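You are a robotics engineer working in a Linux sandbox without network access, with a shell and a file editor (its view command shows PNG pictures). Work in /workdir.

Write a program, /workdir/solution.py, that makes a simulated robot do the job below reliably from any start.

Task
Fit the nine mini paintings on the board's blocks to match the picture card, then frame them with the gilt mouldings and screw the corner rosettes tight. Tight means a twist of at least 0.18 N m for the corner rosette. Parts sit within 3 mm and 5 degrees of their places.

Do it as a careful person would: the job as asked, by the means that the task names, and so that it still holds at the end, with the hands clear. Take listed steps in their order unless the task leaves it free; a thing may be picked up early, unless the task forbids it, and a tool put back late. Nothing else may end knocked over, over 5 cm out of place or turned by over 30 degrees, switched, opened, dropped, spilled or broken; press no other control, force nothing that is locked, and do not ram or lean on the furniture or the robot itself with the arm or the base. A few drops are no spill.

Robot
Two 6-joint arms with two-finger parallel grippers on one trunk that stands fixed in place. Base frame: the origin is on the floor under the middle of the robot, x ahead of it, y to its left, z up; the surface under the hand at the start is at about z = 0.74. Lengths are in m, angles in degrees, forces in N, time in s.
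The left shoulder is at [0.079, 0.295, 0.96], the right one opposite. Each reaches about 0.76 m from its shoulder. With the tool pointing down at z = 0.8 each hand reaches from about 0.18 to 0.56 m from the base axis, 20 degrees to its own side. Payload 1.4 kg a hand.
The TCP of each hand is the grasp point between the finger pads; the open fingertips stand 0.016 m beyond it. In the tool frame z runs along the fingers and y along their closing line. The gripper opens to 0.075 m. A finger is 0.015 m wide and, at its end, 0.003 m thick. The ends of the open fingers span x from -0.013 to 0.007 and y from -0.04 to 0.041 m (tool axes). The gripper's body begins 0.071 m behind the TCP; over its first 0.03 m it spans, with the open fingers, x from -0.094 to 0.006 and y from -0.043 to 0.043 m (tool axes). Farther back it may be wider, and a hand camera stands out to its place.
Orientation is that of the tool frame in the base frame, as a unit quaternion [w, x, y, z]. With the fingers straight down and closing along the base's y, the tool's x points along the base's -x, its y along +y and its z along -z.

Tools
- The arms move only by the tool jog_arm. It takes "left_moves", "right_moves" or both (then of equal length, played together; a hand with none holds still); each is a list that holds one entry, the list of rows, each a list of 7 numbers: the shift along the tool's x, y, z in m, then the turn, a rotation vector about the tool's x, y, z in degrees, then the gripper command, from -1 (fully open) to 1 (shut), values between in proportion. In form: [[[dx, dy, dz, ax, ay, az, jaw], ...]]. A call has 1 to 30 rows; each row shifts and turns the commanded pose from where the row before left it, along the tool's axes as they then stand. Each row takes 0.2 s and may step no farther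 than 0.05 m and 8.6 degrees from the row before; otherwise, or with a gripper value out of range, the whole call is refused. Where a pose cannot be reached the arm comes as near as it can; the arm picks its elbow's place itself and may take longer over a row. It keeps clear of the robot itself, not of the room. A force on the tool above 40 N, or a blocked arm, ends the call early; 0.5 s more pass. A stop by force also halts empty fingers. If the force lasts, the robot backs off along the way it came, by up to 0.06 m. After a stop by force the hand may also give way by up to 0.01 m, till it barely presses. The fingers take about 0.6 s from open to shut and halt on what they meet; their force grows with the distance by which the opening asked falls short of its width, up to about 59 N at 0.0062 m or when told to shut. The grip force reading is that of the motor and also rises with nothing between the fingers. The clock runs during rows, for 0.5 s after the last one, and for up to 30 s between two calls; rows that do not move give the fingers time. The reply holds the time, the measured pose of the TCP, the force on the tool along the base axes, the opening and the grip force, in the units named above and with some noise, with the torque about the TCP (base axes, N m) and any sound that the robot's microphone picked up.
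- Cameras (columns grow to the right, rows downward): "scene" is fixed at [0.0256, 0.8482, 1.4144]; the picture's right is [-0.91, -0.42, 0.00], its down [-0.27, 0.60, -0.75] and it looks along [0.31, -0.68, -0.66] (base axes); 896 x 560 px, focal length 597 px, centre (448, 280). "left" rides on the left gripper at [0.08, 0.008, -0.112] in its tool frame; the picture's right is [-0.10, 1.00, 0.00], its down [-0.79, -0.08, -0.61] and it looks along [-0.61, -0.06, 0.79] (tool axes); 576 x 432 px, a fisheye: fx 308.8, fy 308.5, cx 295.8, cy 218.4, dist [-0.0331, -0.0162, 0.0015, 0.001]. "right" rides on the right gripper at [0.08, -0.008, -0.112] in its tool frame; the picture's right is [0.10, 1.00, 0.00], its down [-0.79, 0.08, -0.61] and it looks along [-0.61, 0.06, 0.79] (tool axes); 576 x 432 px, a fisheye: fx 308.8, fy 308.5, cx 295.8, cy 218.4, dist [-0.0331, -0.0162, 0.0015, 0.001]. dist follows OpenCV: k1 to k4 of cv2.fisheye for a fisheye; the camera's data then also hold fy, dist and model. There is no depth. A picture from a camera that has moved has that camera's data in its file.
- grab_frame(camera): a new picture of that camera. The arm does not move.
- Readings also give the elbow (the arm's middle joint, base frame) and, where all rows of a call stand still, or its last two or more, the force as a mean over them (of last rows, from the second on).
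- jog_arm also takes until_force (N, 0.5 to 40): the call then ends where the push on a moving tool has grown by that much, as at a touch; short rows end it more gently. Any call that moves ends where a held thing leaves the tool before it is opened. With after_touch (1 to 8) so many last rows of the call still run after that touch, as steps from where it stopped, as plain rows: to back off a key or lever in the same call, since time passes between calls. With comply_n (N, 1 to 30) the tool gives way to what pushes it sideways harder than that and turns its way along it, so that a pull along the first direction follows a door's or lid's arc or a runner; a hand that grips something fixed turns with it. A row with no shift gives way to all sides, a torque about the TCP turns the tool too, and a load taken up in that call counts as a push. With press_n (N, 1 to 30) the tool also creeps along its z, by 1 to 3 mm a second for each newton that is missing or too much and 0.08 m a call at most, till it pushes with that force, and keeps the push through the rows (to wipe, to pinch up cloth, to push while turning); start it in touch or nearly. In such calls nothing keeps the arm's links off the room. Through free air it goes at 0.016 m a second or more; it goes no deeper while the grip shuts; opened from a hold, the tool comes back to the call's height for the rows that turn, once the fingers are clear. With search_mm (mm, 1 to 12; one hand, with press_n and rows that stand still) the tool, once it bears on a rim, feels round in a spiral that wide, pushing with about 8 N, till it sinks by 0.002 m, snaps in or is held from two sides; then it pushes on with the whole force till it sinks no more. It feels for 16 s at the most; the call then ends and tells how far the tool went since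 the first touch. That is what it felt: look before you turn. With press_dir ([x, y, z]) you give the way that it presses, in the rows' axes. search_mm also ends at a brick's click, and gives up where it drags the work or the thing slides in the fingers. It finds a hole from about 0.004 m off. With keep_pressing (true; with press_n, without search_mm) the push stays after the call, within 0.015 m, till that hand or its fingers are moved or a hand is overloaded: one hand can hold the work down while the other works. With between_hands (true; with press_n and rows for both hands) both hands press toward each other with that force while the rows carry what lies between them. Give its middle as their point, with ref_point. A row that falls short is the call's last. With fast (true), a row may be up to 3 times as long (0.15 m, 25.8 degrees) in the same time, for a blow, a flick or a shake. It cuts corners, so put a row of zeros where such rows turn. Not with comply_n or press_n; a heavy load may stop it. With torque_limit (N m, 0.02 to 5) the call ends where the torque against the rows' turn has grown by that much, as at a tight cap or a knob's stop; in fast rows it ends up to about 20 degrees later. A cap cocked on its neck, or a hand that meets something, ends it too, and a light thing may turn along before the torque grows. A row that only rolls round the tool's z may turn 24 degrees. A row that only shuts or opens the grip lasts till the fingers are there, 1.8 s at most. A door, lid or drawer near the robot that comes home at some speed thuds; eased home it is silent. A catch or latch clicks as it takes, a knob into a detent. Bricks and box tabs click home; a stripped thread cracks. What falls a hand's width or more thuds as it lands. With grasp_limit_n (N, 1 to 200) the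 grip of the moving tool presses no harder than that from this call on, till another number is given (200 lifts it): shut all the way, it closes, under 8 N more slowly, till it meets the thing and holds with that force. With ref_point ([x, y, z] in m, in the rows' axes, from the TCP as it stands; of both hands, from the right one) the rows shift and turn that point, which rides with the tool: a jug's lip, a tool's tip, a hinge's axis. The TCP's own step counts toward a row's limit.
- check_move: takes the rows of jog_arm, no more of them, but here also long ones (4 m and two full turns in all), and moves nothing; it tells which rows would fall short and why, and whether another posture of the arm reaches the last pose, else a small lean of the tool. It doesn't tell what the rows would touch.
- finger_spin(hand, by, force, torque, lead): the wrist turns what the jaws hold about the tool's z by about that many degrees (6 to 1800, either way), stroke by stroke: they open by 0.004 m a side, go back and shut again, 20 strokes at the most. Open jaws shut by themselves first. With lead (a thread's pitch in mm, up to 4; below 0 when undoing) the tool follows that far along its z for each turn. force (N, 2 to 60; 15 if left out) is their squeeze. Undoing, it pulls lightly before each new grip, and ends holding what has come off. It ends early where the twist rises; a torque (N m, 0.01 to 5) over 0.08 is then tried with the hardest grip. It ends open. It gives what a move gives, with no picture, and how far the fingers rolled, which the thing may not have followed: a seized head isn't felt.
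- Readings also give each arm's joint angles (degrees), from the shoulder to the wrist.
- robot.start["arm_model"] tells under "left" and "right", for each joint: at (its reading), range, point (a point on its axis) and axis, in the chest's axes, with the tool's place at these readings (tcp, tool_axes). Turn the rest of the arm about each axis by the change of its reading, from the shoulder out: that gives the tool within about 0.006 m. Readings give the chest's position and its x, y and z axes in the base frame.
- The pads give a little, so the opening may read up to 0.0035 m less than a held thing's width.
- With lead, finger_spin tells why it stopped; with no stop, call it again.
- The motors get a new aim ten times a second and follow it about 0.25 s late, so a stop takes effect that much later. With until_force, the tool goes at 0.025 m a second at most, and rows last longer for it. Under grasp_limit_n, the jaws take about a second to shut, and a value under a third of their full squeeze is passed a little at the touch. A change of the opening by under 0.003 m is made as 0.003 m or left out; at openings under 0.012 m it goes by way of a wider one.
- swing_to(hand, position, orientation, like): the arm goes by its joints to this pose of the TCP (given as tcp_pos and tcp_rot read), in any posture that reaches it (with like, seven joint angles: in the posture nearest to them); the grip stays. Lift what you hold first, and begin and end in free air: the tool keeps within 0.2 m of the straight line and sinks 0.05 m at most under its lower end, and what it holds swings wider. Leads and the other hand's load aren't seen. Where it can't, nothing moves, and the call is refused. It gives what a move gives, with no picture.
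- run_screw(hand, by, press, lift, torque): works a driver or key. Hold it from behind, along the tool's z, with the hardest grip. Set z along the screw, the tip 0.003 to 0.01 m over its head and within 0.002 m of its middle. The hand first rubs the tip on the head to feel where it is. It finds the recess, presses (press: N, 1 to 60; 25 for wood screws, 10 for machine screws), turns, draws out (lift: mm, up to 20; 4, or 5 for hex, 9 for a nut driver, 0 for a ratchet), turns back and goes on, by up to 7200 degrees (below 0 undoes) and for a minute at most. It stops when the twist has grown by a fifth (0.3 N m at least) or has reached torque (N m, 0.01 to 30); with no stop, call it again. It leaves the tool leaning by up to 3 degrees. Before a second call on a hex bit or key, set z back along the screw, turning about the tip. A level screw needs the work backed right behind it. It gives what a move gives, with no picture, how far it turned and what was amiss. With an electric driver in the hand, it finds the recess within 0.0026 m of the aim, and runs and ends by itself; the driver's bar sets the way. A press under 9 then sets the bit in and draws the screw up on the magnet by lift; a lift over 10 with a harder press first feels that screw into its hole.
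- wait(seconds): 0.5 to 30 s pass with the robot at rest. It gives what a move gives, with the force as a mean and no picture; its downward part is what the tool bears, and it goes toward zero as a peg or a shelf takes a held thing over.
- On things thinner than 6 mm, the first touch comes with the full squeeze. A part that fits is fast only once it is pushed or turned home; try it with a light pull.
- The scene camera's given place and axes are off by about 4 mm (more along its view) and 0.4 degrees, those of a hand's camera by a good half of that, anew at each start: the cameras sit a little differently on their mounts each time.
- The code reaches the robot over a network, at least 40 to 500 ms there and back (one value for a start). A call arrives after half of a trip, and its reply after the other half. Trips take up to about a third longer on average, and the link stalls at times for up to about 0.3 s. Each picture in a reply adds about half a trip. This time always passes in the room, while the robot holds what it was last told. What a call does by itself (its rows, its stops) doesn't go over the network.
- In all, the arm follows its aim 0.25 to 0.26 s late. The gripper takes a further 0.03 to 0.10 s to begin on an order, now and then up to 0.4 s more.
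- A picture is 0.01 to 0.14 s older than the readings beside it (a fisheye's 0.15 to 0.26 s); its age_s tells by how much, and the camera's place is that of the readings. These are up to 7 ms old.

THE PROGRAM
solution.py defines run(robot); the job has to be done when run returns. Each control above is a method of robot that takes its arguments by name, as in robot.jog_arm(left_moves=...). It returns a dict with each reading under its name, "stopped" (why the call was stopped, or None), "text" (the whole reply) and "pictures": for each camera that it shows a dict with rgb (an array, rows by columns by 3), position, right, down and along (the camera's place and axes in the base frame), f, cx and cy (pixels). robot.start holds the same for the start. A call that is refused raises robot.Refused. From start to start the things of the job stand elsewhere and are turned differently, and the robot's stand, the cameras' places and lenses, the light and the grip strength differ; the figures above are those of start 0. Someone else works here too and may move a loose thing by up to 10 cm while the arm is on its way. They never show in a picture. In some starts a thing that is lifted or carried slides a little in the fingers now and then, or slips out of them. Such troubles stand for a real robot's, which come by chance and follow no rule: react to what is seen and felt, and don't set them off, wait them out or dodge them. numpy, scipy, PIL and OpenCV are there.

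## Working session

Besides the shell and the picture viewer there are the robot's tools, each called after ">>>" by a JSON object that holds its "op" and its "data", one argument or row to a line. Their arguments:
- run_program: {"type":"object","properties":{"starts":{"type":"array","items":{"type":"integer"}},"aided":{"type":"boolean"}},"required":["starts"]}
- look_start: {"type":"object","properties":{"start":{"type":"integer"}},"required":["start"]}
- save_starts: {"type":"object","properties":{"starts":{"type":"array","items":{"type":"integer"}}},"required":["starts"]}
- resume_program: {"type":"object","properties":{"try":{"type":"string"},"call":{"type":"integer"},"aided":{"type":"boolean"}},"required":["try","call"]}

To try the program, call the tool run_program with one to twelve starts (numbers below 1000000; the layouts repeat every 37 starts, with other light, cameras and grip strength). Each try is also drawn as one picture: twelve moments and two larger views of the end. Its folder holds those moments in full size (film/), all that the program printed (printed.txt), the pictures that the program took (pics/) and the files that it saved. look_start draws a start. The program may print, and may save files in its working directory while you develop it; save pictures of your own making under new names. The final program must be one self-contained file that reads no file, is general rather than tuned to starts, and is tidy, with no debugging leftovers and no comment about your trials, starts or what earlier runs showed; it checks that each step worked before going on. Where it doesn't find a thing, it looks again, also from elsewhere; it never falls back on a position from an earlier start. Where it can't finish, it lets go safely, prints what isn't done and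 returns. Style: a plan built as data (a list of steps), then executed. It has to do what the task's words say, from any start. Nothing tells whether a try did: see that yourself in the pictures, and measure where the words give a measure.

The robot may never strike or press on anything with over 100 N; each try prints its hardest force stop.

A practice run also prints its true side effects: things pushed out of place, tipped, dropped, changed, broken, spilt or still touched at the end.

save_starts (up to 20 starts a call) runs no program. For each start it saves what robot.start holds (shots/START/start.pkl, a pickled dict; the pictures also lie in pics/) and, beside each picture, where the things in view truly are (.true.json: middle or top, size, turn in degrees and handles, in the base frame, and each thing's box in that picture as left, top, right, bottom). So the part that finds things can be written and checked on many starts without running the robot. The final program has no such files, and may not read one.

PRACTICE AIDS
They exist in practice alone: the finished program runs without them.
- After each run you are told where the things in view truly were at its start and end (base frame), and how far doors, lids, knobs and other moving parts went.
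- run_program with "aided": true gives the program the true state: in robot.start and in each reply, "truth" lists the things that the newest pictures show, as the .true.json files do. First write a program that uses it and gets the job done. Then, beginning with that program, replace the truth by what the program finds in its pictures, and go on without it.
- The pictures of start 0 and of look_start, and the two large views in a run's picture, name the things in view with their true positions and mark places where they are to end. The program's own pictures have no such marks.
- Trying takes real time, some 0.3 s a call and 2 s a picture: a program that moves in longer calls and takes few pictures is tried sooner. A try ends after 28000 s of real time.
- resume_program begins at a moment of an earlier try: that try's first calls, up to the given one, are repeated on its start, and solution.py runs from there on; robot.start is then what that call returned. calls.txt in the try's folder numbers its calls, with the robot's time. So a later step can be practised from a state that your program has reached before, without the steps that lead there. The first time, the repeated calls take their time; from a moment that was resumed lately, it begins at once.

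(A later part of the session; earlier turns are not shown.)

View /workdir/tmp/a.png

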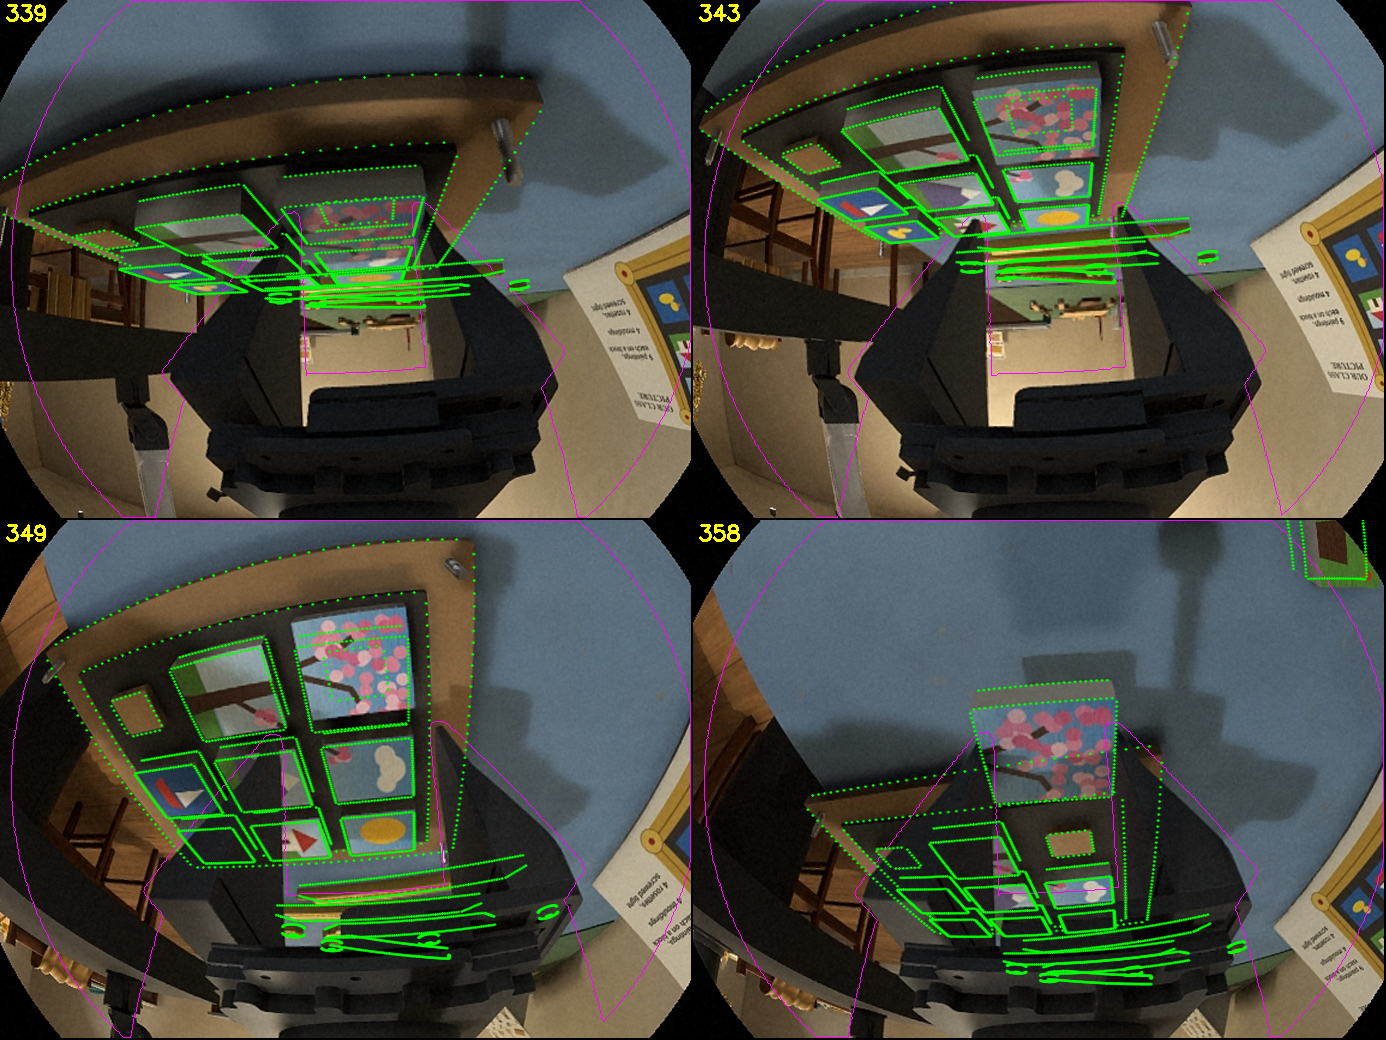

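```bash
cd /workdir; wc -l src/*.py; cat src/a_geometry.py src/b_arm.py
```

```text
  102 src/a_geometry.py
  186 src/b_arm.py
  138 src/c_shapes.py
  247 src/d_vision.py
   64 src/e_calibration.py
  245 src/f_scene.py
  134 src/g_room.py
  383 src/h_job.py
   64 src/i_plan.py
 1563 total
"""Fits nine mini paintings on a board as a picture card shows them, frames them with four
mouldings and screws four rosettes tight.

The hand cameras find all things by their known shapes, and views of the board calibrate the arms.
The job is a list of steps (see make_plan); each step looks again, acts and checks its result.
Lengths are in metres and angles in radians; a pose is a 4 x 4 matrix.
"""
from dataclasses import dataclass, replace
from functools import cached_property, partial
from itertools import groupby, product

import cv2
import numpy as np
from numpy.linalg import inv, norm
from scipy.optimize import least_squares
from scipy.spatial.transform import Rotation

MM = 0.001
DEG = np.pi / 180
QUARTER = np.pi / 2
X, Y, Z = range(3)
TABLE = 0.74


class Setback(Exception):
    """Something did not go as planned; the step may be tried again."""


# ---------------------------------------------------------------------------------------- poses

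def shift(x=0.0, y=0.0, z=0.0):
    offset = np.stack(np.broadcast_arrays(x, y, z), -1)
    pose = np.tile(np.eye(4), offset.shape[:-1] + (1, 1))
    pose[..., :3, 3] = offset
    return pose


def turn(axis, angle):
    pose = np.tile(np.eye(4), np.shape(angle) + (1, 1))
    i, j = (axis + 1) % 3, (axis + 2) % 3
    pose[..., i, i] = pose[..., j, j] = np.cos(angle)
    pose[..., j, i] = np.sin(angle)
    pose[..., i, j] = -np.sin(angle)
    return pose


def upright(x, y, z, yaw):
    return shift(x, y, z) @ turn(Z, yaw)


def stance(x, y, z, heading, tilt):
    """A hand's pose: its heading, and its tilt back toward its camera, in degrees."""
    return upright(x, y, z, np.multiply(heading, DEG)) @ turn(Y, np.multiply(tilt, -DEG))


def motion(step):
    """The pose that a shift and a rotation vector (six numbers) stand for."""
    pose = shift(*step[:3])
    pose[:3, :3] = Rotation.from_rotvec(step[3:]).as_matrix()
    return pose


def step_of(pose):
    """The inverse of motion."""
    return np.concatenate([pose[..., :3, 3], Rotation.from_matrix(pose[..., :3, :3]).as_rotvec()], -1)


def place_of(pose):
    return pose[..., :3, 3]


def yaw_of(pose):
    return np.arctan2(pose[..., 1, 0], pose[..., 0, 0])


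def lean_of(pose):
    return np.arccos(np.clip(pose[..., 2, 2], -1, 1))


def levelled(pose):
    return upright(*place_of(pose), yaw_of(pose))


def apply(pose, points):
    return np.asarray(points) @ np.swapaxes(pose[..., :3, :3], -1, -2) + (
        place_of(pose) if pose.ndim == 2 else place_of(pose)[..., None, :])


def wrap(angle, period=2 * np.pi):
    return (angle + period / 2) % period - period / 2


def unit(vectors):
    return vectors / (norm(vectors, axis=-1, keepdims=True) + 1e-12)


def rigid(axes, place):
    """The pose with the given place whose axes come nearest to the given columns."""
    left, _, right = np.linalg.svd(axes)
    pose = shift(*place)
    pose[:3, :3] = left @ right
    return pose
# ----------------------------------------------------------------------------------------- arms
# A hand's frame lies between the ends of the fingers: z runs up the fingers, y along their
# closing line and x away from the hand's camera.

SHOULDER_OUT, UPPER_ARM, FOREARM_OUT, FOREARM, WRIST = 0.02, 0.264, -0.06, 0.245, 0.074
KINK = np.arctan2(-FOREARM_OUT, FOREARM)
WRIST_TO_TCP = shift(0.044, 0, 0.1664)
TCP_TO_HAND = shift(0.0025, 0, 0.016) @ turn(Y, np.pi)
JOINT_LOW = np.array([-100, -85, 20, -84, -84, -114]) * DEG
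JOINT_HIGH = np.array([100, 114, 168, 84, 84, 114]) * DEG
BACKLASH = np.array([0.145, 0.058, 0.056, 0.02, 0.07, 0.048]) * DEG
FRICTION_LAG = np.array([0.08, 0.64, 0.32, 0.12, 0.2, 0.17]) * DEG + BACKLASH
STEADY_ELBOW = 35 * DEG
FULLY_OPEN = 0.075
# How far off a calibration may be: six joints, the base's place and lean, the camera's mount.
CALIBRATION_SPREAD = np.array([3 * DEG] * 6 + [6 * MM] * 3 + [0.5 * DEG] * 2 + [1.5 * MM] * 3 + [0.3 * DEG] * 3)


def camera_pose(picture):
    return rigid(np.array([picture[axis] for axis in ("right", "down", "along")]).T, picture["position"])


class Arm:
    """One arm: its calibrated kinematics, and moves that make up for the friction of its joints."""

    def __init__(self, robot, name):
        self.robot, self.name = robot, name
        self.side = 1 if name == "left" else -1
        self.base = shift(0.06, 0.3 * self.side, 0.96)
        self.calibration, self.frame = np.zeros(len(CALIBRATION_SPREAD)), np.eye(4)
        self.joints, self.sag = np.zeros(6), np.zeros(6)
        self.read(robot.start)
        self.aim = self.motors
        self.given_mount = inv(self.tcp_at(self.motors) @ TCP_TO_HAND) @ camera_pose(robot.start["pictures"][name])
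        self.opening = FULLY_OPEN
        self.fingertips = self.held = self.load = None

    def tcp_at(self, joints):
        """Where the motors put the TCP at these joint angles."""
        q = np.moveaxis(joints, -1, 0)
        return (self.base @ turn(Z, q[0]) @ shift(SHOULDER_OUT) @ turn(Y, q[1]) @ shift(z=UPPER_ARM)
                @ turn(Y, q[2]) @ shift(FOREARM_OUT, 0, FOREARM) @ turn(Y, q[3]) @ shift(z=WRIST)
                @ turn(X, q[4]) @ turn(Z, q[5]) @ WRIST_TO_TCP)

    def base_error(self):
        return self.frame @ self.base @ motion(np.append(self.calibration[6:11], 0)) @ inv(self.base)

    def hand_at(self, joints):
        """Where the hand truly is at these joint readings."""
        return self.base_error() @ self.tcp_at(joints + self.calibration[:6]) @ TCP_TO_HAND

    def mount(self):
        return shift(*self.calibration[11:14]) @ self.given_mount @ motion(np.r_[0, 0, 0, self.calibration[14:]])

    def solve(self, hand, limit=JOINT_LOW[2] - KINK):
        """Joint readings for hand poses, and how much reach is to spare (below 0: it falls short)."""
        wrist = inv(self.base_error() @ self.base) @ hand @ inv(WRIST_TO_TCP @ TCP_TO_HAND)
        x, y, z = np.moveaxis(place_of(wrist), -1, 0)
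        swing = np.arctan2(y, x)
        axes = turn(Z, -swing) @ wrist
        pitch = np.arctan2(axes[..., 0, 2], axes[..., 2, 2]) % (2 * np.pi)
        sway = -np.arcsin(np.clip(axes[..., 1, 2], -1, 1))
        roll = np.arctan2(axes[..., 1, 0], axes[..., 1, 1])
        out = np.hypot(x, y) - SHOULDER_OUT - WRIST * np.sin(pitch)
        up = z - WRIST * np.cos(pitch)
        lower = np.hypot(FOREARM_OUT, FOREARM)
        longest = UPPER_ARM ** 2 + lower ** 2 + 2 * UPPER_ARM * lower * np.cos(limit)
        spare = np.sqrt(np.maximum(longest - up ** 2, 0)) - out
        out = out + np.minimum(spare, 0)
        bend = np.arccos(np.clip((out ** 2 + up ** 2 - UPPER_ARM ** 2 - lower ** 2) / (2 * UPPER_ARM * lower), -1, 1))
        shoulder = np.arctan2(out, up) - np.arctan2(lower * np.sin(bend), UPPER_ARM + lower * np.cos(bend))
        joints = np.stack([swing, shoulder, bend + KINK, pitch - shoulder - bend - KINK, sway, roll], -1)
        return joints - self.calibration[:6], spare

    def reaches(self, hand, margin=0.0):
        """Whether the hand can take these poses, with some length and angle to spare."""
        joints, spare = self.solve(hand)
        room = np.minimum(joints - JOINT_LOW, JOINT_HIGH - joints)[..., [0, 1, 3, 4, 5]].min(-1)
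        return (spare >= margin) & (room >= margin * 5) & (joints[..., 2] <= JOINT_HIGH[2])

    def meets_body(self, hands, points):
        """Whether these points of the hand come too near the robot's platform or the arm's own column."""
        nominal = self.tcp_at(self.solve(hands)[0]) @ TCP_TO_HAND
        x, y, z = np.moveaxis(np.concatenate([apply(nominal, points), apply(hands, points) + (0.01, 0, 0.01)], -2), -1, 0)
        return ((x < 0.176) & (abs(y) < 0.46) & (z < 0.875) | (np.hypot(x - 0.06, abs(y) - 0.3) < 0.085)).any(-1)

    def read(self, reply):
        """Takes in a reply; the TCP's reading refines the coarser joint readings."""
        angles, sign = np.array(reply[self.name + "_joint angles"]) * DEG, -self.side
        joints = np.array([sign * angles[0], angles[1], angles[3], angles[4],
                           sign * (angles[5] - QUARTER), sign * angles[6]])
        w, *xyz = reply[self.name + "_tcp_rot"]
        tcp = rigid(Rotation.from_quat([*xyz, w]).as_matrix(), reply[self.name + "_tcp_pos"])
        errors = step_of(inv(tcp) @ self.tcp_at(joints + np.vstack([np.zeros(6), np.eye(6) * 1e-5])))
        errors /= [0.1 * MM] * 3 + [0.06 * DEG] * 3
        slopes = np.vstack([(errors[1:] - errors[0]).T / 1e-5, np.eye(6) / (0.04 * DEG)])
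        self.set_motors(joints - np.linalg.lstsq(slopes, np.append(errors[0], np.zeros(6)), rcond=None)[0])
        self.gap = reply[self.name + "_gripper_width"]
        self.force = np.array(reply[self.name + "_wrist_force"])
        self.torque = np.array(reply[self.name + "_ft_torque"])

    def read_camera(self, picture):
        """Takes in the camera's place that comes with a picture: it is newer than the last reply."""
        hand = self.base_error() @ camera_pose(picture) @ inv(self.given_mount)
        self.set_motors(self.solve(hand, limit=0)[0] + self.calibration[:6])

    def set_motors(self, angles):
        """The joints trail their motors by the play in their gears."""
        self.motors, self.joints = angles, np.clip(self.joints, angles - BACKLASH, angles + BACKLASH)

    @property
    def hand(self):
        return self.hand_at(self.joints)

    def send(self, aims, **options):
        """Plays joint aims as rows of jog_arm. Returns why it stopped early, or None."""
        jaw = float(np.clip(1 - 2 * self.opening / FULLY_OPEN, -1, 1))
        for first in range(0, len(aims), 30):
            chunk = np.vstack([self.aim, aims[first:first + 30]])
            tcps = self.tcp_at(chunk)
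            steps = step_of(inv(tcps[:-1]) @ tcps[1:]) / ([1] * 3 + [DEG] * 3)
            fast = norm(steps[:, :3], axis=1).max() > 0.049 or norm(steps[:, 3:], axis=1).max() > 8.5
            reply = self.robot.jog_arm(**{self.name + "_moves": [[[*row, jaw] for row in steps.tolist()]]},
                                       **options, **({"fast": True} if fast else {}))
            self.read(reply)
            stopped = reply["stopped"] or next((key for key in reply if "out of reach" in key), None)
            self.aim = self.motors if stopped else chunk[-1]
            if stopped:
                return stopped
        return None

    def follow(self, path, rest=1, free=True, **options):
        """Follows joint angles; each aim leads its joint by the lag that friction and weight cause.
        In free air, the lag that remains corrects the guess of what the weight does."""
        path = np.vstack([self.joints, path])
        way = np.clip((self.aim - self.joints - self.sag) / FRICTION_LAG, -1, 1)
        aims = []
        for before, joints in zip(path, path[1:]):
            way = np.clip(way + (joints - before) / (0.05 * DEG), -1, 1)
            aims.append(np.clip(joints + self.sag + way * FRICTION_LAG, JOINT_LOW - 3 * DEG, JOINT_HIGH + 3 * DEG))
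            if free:
                self.joints = np.clip(self.joints, joints - 0.5 * DEG, joints + 0.5 * DEG)
        stopped = self.send(np.array(aims + aims[-1:] * rest), **options)
        if stopped:
            raise Setback(stopped)
        if free and self.joints[2] > STEADY_ELBOW:
            lag = self.aim - self.joints
            moved = (self.joints - path[0]) * way > 0.05 * DEG
            sag = np.where(moved, (self.sag + lag - way * FRICTION_LAG) / 2, self.sag)
            self.sag = np.clip(np.clip(sag, lag - 1.3 * FRICTION_LAG, lag + 1.3 * FRICTION_LAG), -2 * DEG, 2 * DEG)

    def route(self, waypoints, stride=0.045, start=None):
        """Joint angles along straight lines through hand poses; the roll keeps within its range."""
        path = [self.joints if start is None else self.solve(start)[0]]
        for goal in waypoints:
            joints = np.array([path[-1], self.solve(goal)[0]])
            ends = self.hand_at(joints)
            angles = Rotation.from_matrix(ends[:, :3, :3]).as_euler("ZYX")
            angles[:, 0] = joints[:, 0] - joints[:, 5] + wrap(angles[:, 0] - joints[:, 0] + joints[:, 5])
            count = 1 + int(max(norm(np.diff(place_of(ends), axis=0)) / stride, norm(np.diff(angles, axis=0)) / (15 * DEG)))
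            yaw, pitch, roll = np.linspace(*angles, count + 1)[1:].T
            poses = upright(*np.linspace(*place_of(ends), count + 1)[1:].T, yaw) @ turn(Y, pitch) @ turn(X, roll)
            path.extend(np.clip(self.solve(poses)[0], JOINT_LOW - DEG, JOINT_HIGH + DEG))
        return np.array(path[1:])

    def go(self, *waypoints, stride=0.045, **options):
        self.follow(self.route(waypoints, stride), **options)

    def settle(self, goal, within=0.4 * MM, tries=4):
        """Corrects small errors until the fingertips are at the goal."""
        for _ in range(tries):
            error = step_of(inv(goal) @ self.hand)
            if norm(error[:3]) < within and norm(error[3:]) < within * 20:
                break
            self.go(goal)

    def grip(self, opening, **options):
        self.opening = opening
        self.send(np.array([self.aim] * 2), **options)

    def reset_aim(self):
        """Sets the aim outright, after a tool of the robot has moved it by an unknown amount."""
        self.aim = self.joints + self.sag
        tcp = self.tcp_at(self.aim)
        *xyz, w = Rotation.from_matrix(tcp[:3, :3]).as_quat().tolist()
        self.read(self.robot.swing_to(hand=self.name, position=place_of(tcp).tolist(), orientation=[w, *xyz]))
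```

```bash
cd /workdir; cat src/c_shapes.py src/d_vision.py
```

```text
# --------------------------------------------------------------------------------------- shapes
# Each thing's frame lies under its middle, with z up. A shape is a list of upright prisms.

BLUE, WOOD, DARK, BLOCK = (105, 135, 165), (175, 120, 70), (62, 52, 45), (225, 165, 100)
GOLD, RED, WHITE, GREY = (165, 120, 42), (150, 30, 35), (225, 215, 195), (130, 135, 140)
BOARD_HALF, BOARD_TOP, MAT_HALF, MAT_TOP = 0.127, 0.012, 0.1025, 0.0159
BLOCK_HALF, BLOCK_TOP, BLOCK_PITCH = 0.0144, 0.0228, 0.066
STUD_OUT, STUD_TOP = 0.1147, 0.0335
TILE_HALF, TILE_PITCH = 0.027, 0.071
CELLS = list(product((1, 0, -1), repeat=2))


@dataclass
class Prism:
    """An outline (counter-clockwise) between two heights, in a colour on a ground.
    Without a ground the colour is a picture, and the edges may show as any step of colour."""
    outline: np.ndarray
    bottom: float
    top: object
    colour: object
    ground: object
    spacing: float = 4 * MM

    @cached_property
    def rim(self):
        """Points along the outline, the outward direction at each, and the height of the top there."""
        points, outward, tops = [], [], []
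        ends = np.roll(self.outline, -1, 0)
        for start, end, top in zip(self.outline, ends, np.broadcast_to(self.top, len(ends))):
            count = max(1, round(norm(end - start) / self.spacing))
            inset = (count > 4) * np.linspace(0.3, -0.3, count)
            points.extend(start + (end - start) * ((np.arange(count) + 0.5 + inset) / count)[:, None])
            outward.extend([unit(end - start) @ [[0, -1, 0], [1, 0, 0]]] * count)
            tops.extend([top] * count)
        return np.array(points), np.array(outward), np.array(tops)

    @cached_property
    def hull(self):
        points = np.vstack([self.outline, self.rim[0][::3]])
        return np.vstack([np.c_[points, np.full(len(points), z)] for z in (self.bottom, np.max(self.top))])

    def covers(self, points, margin=0.0):
        """Whether these points (x, y) lie within the outline, widened by a margin."""
        outward = unit(np.roll(self.outline, -1, 0) - self.outline) @ [[0, -1], [1, 0]]
        return (points @ outward.T < (self.outline * outward).sum(1) + margin).all(-1)

    def moved(self, pose):
        return replace(self, outline=self.outline @ pose[:2, :2].T + pose[:2, 3],
                       bottom=self.bottom + pose[2, 3], top=np.add(self.top, pose[2, 3]))


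def box(half_x, half_y=None, x=0.0, y=0.0):
    return np.array([(1, 1), (-1, 1), (-1, -1), (1, -1)]) * (half_x, half_y or half_x) + (x, y)


def disc(radius, sides):
    angles = np.arange(sides) * 2 * np.pi / sides
    return np.c_[np.cos(angles), np.sin(angles)] * radius


def painting_shape(art):
    return [Prism(box(0.0251), 0, 0.012, art, None, 2 * MM)]


BOARD = [Prism(box(BOARD_HALF), 0.003, BOARD_TOP, WOOD, BLUE, 7 * MM),
         Prism(box(MAT_HALF), 0.0128, MAT_TOP, DARK, WOOD, 6 * MM),
         *(Prism(box(BLOCK_HALF, None, i * BLOCK_PITCH, j * BLOCK_PITCH), BLOCK_TOP, BLOCK_TOP, BLOCK, DARK)
           for i, j in CELLS)]
STUDS = [Prism(box(0.007, None, x, y), BOARD_TOP, STUD_TOP, GREY, WOOD) for x, y in box(STUD_OUT)]
MOULDING_SHAPE = [Prism(np.array([(126.5, 11.9), (-126.5, 11.9), (-102.7, -11.9), (102.7, -11.9)]) * MM,
                        0, (0.013, 0.0125, 0.012, 0.0125), GOLD, BLUE, 3 * MM)]
ROSETTE_SHAPE = [Prism(disc(0.016, 48), 0, 0.0093, GOLD, BLUE), Prism(disc(0.0049, 16), 0.0116, 0.012, RED, GOLD)]
CARD = [Prism(box(0.1365), 0, 0, GOLD, WHITE, 10 * MM), Prism(box(0.1106), 0, 0, DARK, GOLD, 8 * MM),
        *(Prism(box(TILE_HALF, None, i * TILE_PITCH, j * TILE_PITCH), 0, 0, GREY, DARK, 8 * MM) for i, j in CELLS)]
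CARD_SHEET = np.c_[box(0.215, 0.154, 0.06), np.zeros(4)]
CARD_STAND = turn(X, 60 * DEG) @ shift(0, 0.153)
FINGERTIP = np.array([(0, 38.0), (7, 35.7), (12, 42.7), (0, 40.5)]) * MM
FINGERTIPS = [Prism(outline, 0, 0, (45, 42, 40), GREY, 0.7 * MM) for outline in (FINGERTIP, FINGERTIP[::-1] * (1, -1))]
FINGERTIP_PLANE = shift(-0.0035) @ turn(Y, -QUARTER)


@dataclass(eq=False)
class Kind:
    """A kind of part: its width between the fingers, how far above its foot the fingertips hold it,
    how the hand may stand to it (degrees) and where along it, and its turns that look different."""
    name: str
    width: float
    depth: float
    headings: tuple
    offsets: tuple = (0,)
    yaws: tuple = (0,)

    @cached_property
    def grips(self):
        """The heading, offset and tilt of each grasp."""
        return np.array(list(product(self.headings, self.offsets, TILTS))).T

    @cached_property
    def grasps(self):
        """The hand's pose on the part in each grasp."""
        heading, offset, tilt = self.grips
        return turn(Z, heading * DEG) @ stance(offset, 0, self.depth + PINCH, 0, tilt) @ shift(z=-PINCH)


TILTS = (-15, 0, 10, 20, 30, 40, 47)
PINCH = 3 * MM
PAINTING = Kind("painting", 0.05, 3 * MM, (0, 90, 180, 270), yaws=tuple(range(0, 360, 15)))
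MOULDING = Kind("moulding", 0.024, 6 * MM, (0, 180), (-0.055, 0, 0.055), tuple(range(0, 180, 4)))
ROSETTE = Kind("rosette", 0.032, 2.5 * MM, (0,))
MIDDLE_BLOCK = Kind("board", 2 * BLOCK_HALF, MAT_TOP + 2 * MM, PAINTING.headings)
MIDDLE_PAINTING = Kind("board", PAINTING.width, MAT_TOP + 4 * MM, PAINTING.headings)

# Where the parts belong, in the board's frame; the top of the card's picture points away from the robot.
PAINTING_PLACES = [upright(row * BLOCK_PITCH, column * BLOCK_PITCH, MAT_TOP, -QUARTER) for row, column in CELLS]
MOULDING_PLACES = [turn(Z, quarters * QUARTER) @ shift(0, STUD_OUT, BOARD_TOP) for quarters in (3, 0, 2, 1)]
ROSETTE_PLACES = [shift(x, y, STUD_TOP) for x, y in box(STUD_OUT)]


def finger_points(gap, side):
    """Points whose hull hides as much of a hand camera's picture as one finger does."""
    return np.array([(-0.0035, 0, 0), (0.0035, 0, 0), (-0.0035, 0.003, 0), (0.0035, 0.003, 0), (-0.003, 0.02, 0.055),
                     (0.004, 0, 0.072), (0.004, 0.033, 0.071), (0.06, 0, 0.072), (0.06, 0.025, 0.072)]
                    ) * (1, side, 1) + (0, side * gap / 2, 0)


def palm_points(gap):
    half = max(0.045, gap / 2 + 0.022)
    return np.array(list(product((0.004, 0.096), (-half, half), (0.072, 0.125))))


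def hand_cloud(gap):
    """Points all over the fingers, the gripper's body and the camera, in the hand's frame."""
    tip = np.array([(-3.5, 0, 0), (3.5, 0, 0), (-3.5, 3, 0), (3.5, 3, 0)]) * MM
    root = np.array([(4, 0, 72), (60, 0, 72), (-3, 28, 72), (75, 25, 72)]) * MM
    finger = np.vstack([tip + (root - tip) * share for share in (0, 0.07, 0.15, 0.25, 0.4, 0.6, 0.8, 1)]) + (0, gap / 2, 0)
    body = list(product((0.004, 0.05, 0.096), (-0.06, 0, 0.06), (0.072, 0.1, 0.125)))
    camera = np.vstack([np.eye(3), -np.eye(3)]) * 0.016 + (-0.0775, 0, 0.128)
    return np.vstack([finger, finger * (1, -1, 1), body, camera, [(-0.03, 0, 0.125), (0.13, 0, 0.2)]])
# --------------------------------------------------------------------------------------- vision

OPPONENT = np.array([(0.2, 0.2, 0.2), (0.7, 0, -0.7), (-0.6, 1.2, -0.6)], np.float32).T


@dataclass
class Fit:
    """A pose found in a picture, its covariance, and the number and share of edges that bear it out."""
    pose: np.ndarray
    covariance: np.ndarray
    count: int
    support: float


class View:
    """One picture of a hand camera, with the arm's state at that moment."""

    def __init__(self, arm, picture):
        self.arm, self.joints, self.lens = arm, arm.joints.copy(), picture
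        self.rgb = cv2.GaussianBlur(picture["rgb"].astype(np.float32), (0, 0), 0.6)
        rows, columns = np.indices(self.rgb.shape[:2])
        self.clear = (np.hypot((columns - picture["cx"]) / picture["f"], (rows - picture["cy"]) / picture["fy"]) < 0.93
                      ).astype(np.uint8)
        for points in (finger_points(arm.gap, 1), finger_points(arm.gap, -1), palm_points(arm.gap)):
            self.clear = self.without([apply(self.hand, points)])

    @property
    def hand(self):
        return self.arm.hand_at(self.joints)

    @property
    def camera(self):
        return self.hand @ self.arm.mount()

    def pixels(self, points):
        x, y, z = np.moveaxis(apply(inv(self.camera), points), -1, 0)
        off_axis = np.hypot(x, y) + 1e-12
        angle = np.minimum(np.arctan2(off_axis, z), 1.4)
        scale = angle * np.polyval([*self.lens["dist"][::-1], 1], angle ** 2) / off_axis
        return np.stack([self.lens["f"] * x * scale + self.lens["cx"], self.lens["fy"] * y * scale + self.lens["cy"]], -1)

    def without(self, bodies):
        """The mask of usable pixels, less those that the hulls of these sets of points cover."""
        clear = self.clear.copy()
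        for points in bodies:
            corners = points[cv2.convexHull(self.pixels(points).astype(np.float32), returnPoints=False)[:, 0]]
            border = np.linspace(corners, np.roll(corners, -1, 0), 8, axis=1).reshape(-1, 3)
            border = np.round(self.pixels(border)).astype(np.int32)
            cv2.polylines(cv2.fillPoly(clear, [border], 0), [border], True, 0, 5)
        return clear

    def shows(self, points, hands=None):
        """Whether these points are in plain sight, or would be with the hand in other poses."""
        pixels = self.pixels(points if hands is None else apply(self.hand @ inv(hands), points))
        return sample(self.clear, pixels.reshape(-1, len(points), 2)).reshape(pixels.shape[:-1]) > 0

    def steepness(self, pose):
        """The sine of the angle at which the camera looks down on a place."""
        return unit(place_of(self.camera) - place_of(pose))[2]

    def flatten(self, plane, half, grain, clear=None):
        """The picture as it falls on a plane (columns along its x, rows along its y), and where it is usable."""
        steps = [np.arange(-round(h / grain), round(h / grain) + 1) * grain for h in np.broadcast_to(half, 2)]
        x, y = np.meshgrid(*steps)
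        pixels = self.pixels(apply(plane, np.stack([x, y, 0 * x], -1)))
        return sample(self.rgb, pixels), sample(self.clear if clear is None else clear, pixels).astype(np.float32)


def sample(image, pixels):
    return cv2.remap(image, pixels.astype(np.float32), None, cv2.INTER_LINEAR)


def contrasts(rgb, usable, width):
    """Local colour contrast: it hardly depends on exposure, colour cast or shade."""
    def mean(sigma):
        return cv2.GaussianBlur(logs, (0, 0), sigma) / (cv2.GaussianBlur(usable, (0, 0), sigma)[..., None] + 1e-4)
    logs = np.log(rgb + 8) @ OPPONENT * usable[..., None]
    contrast = 5 * (mean(0.6) - mean(width))
    return contrast / np.sqrt(1 + (contrast ** 2).sum(-1, keepdims=True)) * usable[..., None]


class Pattern:
    """What a thing looks like from above, for finding it roughly anywhere on a plane."""

    def __init__(self, shape, grain, width):
        self.outline, self.grain, self.width = shape[0].outline, grain, width
        self.reach = int(norm(shape[0].outline, axis=1).max() / grain + 2 * width)
        size = 8 * self.reach + 1
        rgb, self.footprint = np.full((size, size, 3), shape[0].ground or BLUE, np.float32), np.zeros((size, size), np.float32)
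        for prism in shape:
            corners = np.round(prism.outline / grain * 4).astype(np.int32) + 4 * self.reach
            cv2.fillPoly(self.footprint, [corners], 1)
            if prism.ground:
                cv2.fillPoly(rgb, [corners], prism.colour)
            else:
                warp = cv2.getAffineTransform(np.float32(box(0.5, None, 0.5, 0.5)[:3] * (len(prism.colour) - 1)), np.float32(corners[:3]))
                cv2.warpAffine(prism.colour, warp, (size, size), rgb, borderMode=cv2.BORDER_TRANSPARENT)
        rgb = cv2.GaussianBlur(rgb, (0, 0), 1.5)[::4, ::4]
        self.footprint = cv2.dilate(self.footprint[::4, ::4], np.ones((2 * int(width) + 1,) * 2))
        self.contrasts = contrasts(rgb, np.ones_like(self.footprint), width) * self.footprint[..., None]

    def turned(self, yaw):
        warp = cv2.getRotationMatrix2D((self.reach, self.reach), -yaw / DEG, 1)
        return [cv2.warpAffine(layer, warp, self.footprint.shape) for layer in (self.contrasts, self.footprint)]


def search(view, patterns, plane, half, yaws, most=1, clear=None):
    """The best matches of each pattern on a plane: (score up to 1, pattern's index, pose on the plane)."""
    grain, reach = patterns[0].grain, patterns[0].reach
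    seen = contrasts(*view.flatten(plane, np.add(half, reach * grain), grain, clear), patterns[0].width)
    scores = np.zeros((len(patterns), len(yaws), seen.shape[0] - 2 * reach, seen.shape[1] - 2 * reach), np.float32)
    for k, yaw in enumerate(yaws):
        turned = [pattern.turned(yaw) for pattern in patterns]
        energy = cv2.matchTemplate((seen ** 2).sum(-1), turned[0][1], cv2.TM_CCORR)
        for index, (wanted, _) in enumerate(turned):
            scores[index, k] = 2 * cv2.matchTemplate(seen, wanted, cv2.TM_CCORR) / (energy + (wanted ** 2).sum())
    matches = []
    for index, score in enumerate(scores):
        best = score.max(0)
        for _ in range(most):
            row, column = np.unravel_index(best.argmax(), best.shape)
            x, y = (np.array([column, row]) - np.array(best.shape[::-1]) // 2) * grain
            pose = upright(x, y, 0, yaws[score[:, row, column].argmax()])
            matches.append((float(best[row, column]), index, plane @ pose))
            taken = 1.8 * patterns[index].outline @ pose[:2, :2].T / grain + (column, row)
            cv2.fillPoly(best, [np.round(taken).astype(np.int32)], -1)
    return sorted(matches, key=lambda match: -match[0])


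def visible_edges(shape, eye):
    """Edge points that an eye sees, their outward directions and the colour steps across them (0: any)."""
    edges = []
    for index, prism in enumerate(shape):
        points, outward, tops = prism.rim
        facing = ((eye[:2] - points) * outward[:, :2]).sum(1) > 0
        step = np.zeros(3)
        if prism.ground:
            change = np.log(np.add(prism.ground, 8) / np.add(prism.colour, 8))
            step = (change - 0.7 * change.mean()) / ((change - 0.7 * change.mean()) @ change)
        marks = np.tile([*step, index], (len(points), 1))
        edges.append(np.c_[points, np.where(facing, prism.bottom, tops), outward, marks])
        if not prism.ground:
            edges.append(np.c_[points, tops, outward, marks][facing])
    edges = np.vstack(edges)
    for index, prism in enumerate(shape):
        below = np.flatnonzero((edges[:, 2] < np.min(prism.top) - 0.5 * MM) & (edges[:, 9] != index) & np.less(prism.bottom, prism.top).all())
        points = edges[below, :3]
        through = points + (eye - points) * ((np.min(prism.top) - points[:, 2:]) / (eye[2] - points[:, 2:]))
        edges = np.delete(edges, below[prism.covers(np.linspace(points, through, 3)[..., :2], 1.5 * MM).any(0)], 0)
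    return np.split(edges[:, :9], 3, axis=1)


class Probes:
    """The picture along short lines across the edges of a shape at a supposed pose."""

    def __init__(self, view, shape, pose, clear, length):
        points, outward, steps = visible_edges(shape, apply(inv(pose), place_of(view.camera)))
        pixels = view.pixels(apply(pose, points))
        along, out = (view.pixels(apply(pose, points + 1e-4 * way)) - pixels for way in (np.cross((0, 0, 1), outward), outward))
        across = unit(along[:, ::-1] * (1, -1))
        across *= np.sign((across * out).sum(1))[:, None]
        self.offsets = np.arange(-length, length + 0.25, 0.5)
        lines = pixels[:, None] + across[:, None] * np.arange(-length - 2, length + 2.25, 0.5)[:, None]
        colours, usable = sample(view.rgb, lines) + 8, sample(clear, lines)
        usable = usable[:, 2:-6] * usable[:, 6:-2]
        self.slopes = np.stack([((view.pixels(apply(pose @ motion(1e-6 * way), points)) - pixels) * across).sum(1) / 1e-6
                                for way in np.eye(6)], 1)
        change = np.log(colours[:, 8:] / colours[:, :-8])
        signed = steps.any(1)[:, None]
        strength = np.where(signed, 2 * (change * steps[:, None]).sum(-1), 5 * norm(change @ OPPONENT, axis=-1) - 0.2)
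        self.strength = np.tanh(np.maximum(strength, 0)) * usable
        self.rise = colours[:, 6:-2] - colours[:, 2:-6]
        self.weights = np.where(signed[..., None], steps[:, None], change @ OPPONENT @ OPPONENT.T) / (colours[:, 8:] + colours[:, :-8])
        self.usable = usable[:, len(self.offsets) // 2] > 0

    def score(self, steps):
        """How well the edges would agree with the picture after each of these small motions."""
        index = np.clip(np.round(2 * (steps @ self.slopes.T - self.offsets[0])), 0, len(self.offsets) - 1).astype(int)
        return self.strength[np.arange(len(self.slopes)), index].sum(1)

    def nearest(self, window):
        """The offset of the edge nearest to each line's middle, in pixels, and its strength."""
        lines = np.arange(len(self.slopes))
        peak = (self.strength * np.exp(-(self.offsets / window) ** 2 / 2)).argmax(1)
        rise = np.maximum((self.rise * self.weights[lines, peak][:, None]).sum(-1), 0) ** 2
        offset = self.offsets[peak]
        for _ in range(4):
            near = rise * np.exp(-((self.offsets - offset[:, None]) / 1.5) ** 2 / 2) + 1e-12
            offset = near @ self.offsets / near.sum(1)
        return offset, self.strength[lines, peak] * self.usable


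def fit(view, shape, guess, spread, clear=None):
    """Fits the edges of a lying shape to a picture. Spread says how far off the guess may be:
    sideways, in height (which moves a thing along the line of sight), in lean and in yaw."""
    basis = np.diag(np.array(spread)[[0, 0, 1, 2, 2, 3]])
    sight = unit(apply(inv(guess), place_of(view.camera)))
    basis[:3, 2] = sight / max(sight[2], 0.5) * spread[1]
    return fit_within(view, shape, guess, basis, view.clear if clear is None else clear)


def fit_held(view, shape, load, slide, swing):
    """Fits a shape that the fingers hold: it may have slid along their faces and swung about their closing line."""
    pitch = np.arctan2(load[0, 2], load[2, 2])
    heading = np.round(yaw_of(turn(Y, -pitch) @ load) / QUARTER) * QUARTER
    load = shift(load[0, 3], 0, load[2, 3]) @ turn(Y, pitch) @ turn(Z, heading)
    pinch = inv(load) @ shift(z=PINCH)
    axes = pinch[:3, :3]
    basis = np.block([[axes, np.cross(place_of(pinch), axes.T).T], [0 * axes, axes]])
    return fit_within(view, shape, view.hand @ load, basis * (slide, 0.4 * MM, 0.6 * slide, 0.4 * DEG, swing, 0.4 * DEG), view.clear)


def fit_within(view, shape, guess, basis, clear):
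    """Fits a shape's edges to a picture; the basis holds the likely errors of the guess as its columns."""
    prior = inv(basis @ basis.T)
    probes, step = Probes(view, shape, guess, clear, 20), np.zeros(6)
    if probes.usable.sum() < 8:
        return Fit(guess, inv(prior), 0, 0.0)
    draws = np.random.default_rng(0).normal(size=(400, 6))
    for scale in (1, 1, 0.6, 0.4, 0.25, 0.15):
        steps = np.vstack([step, step + scale * draws @ basis.T])
        step = steps[(probes.score(steps) - 0.01 * probes.usable.sum() * ((steps @ prior) * steps).sum(1)).argmax()]
        draws = np.roll(draws, 1, axis=1)
    pose = guess @ motion(step)
    for window in (4, 3, 2, 1.5, 1.5, 1.5):
        probes = Probes(view, shape, pose, clear, 8)
        offset, strength = probes.nearest(window)
        drift, step = step_of(inv(guess) @ pose), np.zeros(6)
        for _ in range(3):
            weights = strength ** 2 / (1 + ((offset - probes.slopes @ step) / (0.4 * window)) ** 2) ** 2
            covariance = inv(probes.slopes.T * weights @ probes.slopes + prior)
            step = covariance @ (probes.slopes.T * weights @ offset - prior @ drift)
        pose = pose @ motion(step)
    count = int(((abs(offset - probes.slopes @ step) < 1) & (strength > 0.4)).sum())
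    return Fit(pose, covariance, count, count / max(probes.usable.sum(), 1))


def likeness(view, pose, arts):
    """How like each artwork (rows) a painting's face is, turned by each number of quarters (columns)."""
    def features(rgb):
        logs = cv2.GaussianBlur(np.log(rgb[3:-3, 3:-3] + 8) @ OPPONENT, (0, 0), 1.2)[seen]
        return unit((logs - logs.mean(0)).ravel())
    face, usable = view.flatten(pose @ shift(z=0.012), 0.025, 0.05 / (len(arts[0]) - 1))
    seen = usable[3:-3, 3:-3] > 0
    if seen.mean() < 0.6:
        return np.zeros((len(arts), 4))
    return np.array([[features(np.rot90(art, -quarters)) for quarters in range(4)] for art in arts]) @ features(face)
```

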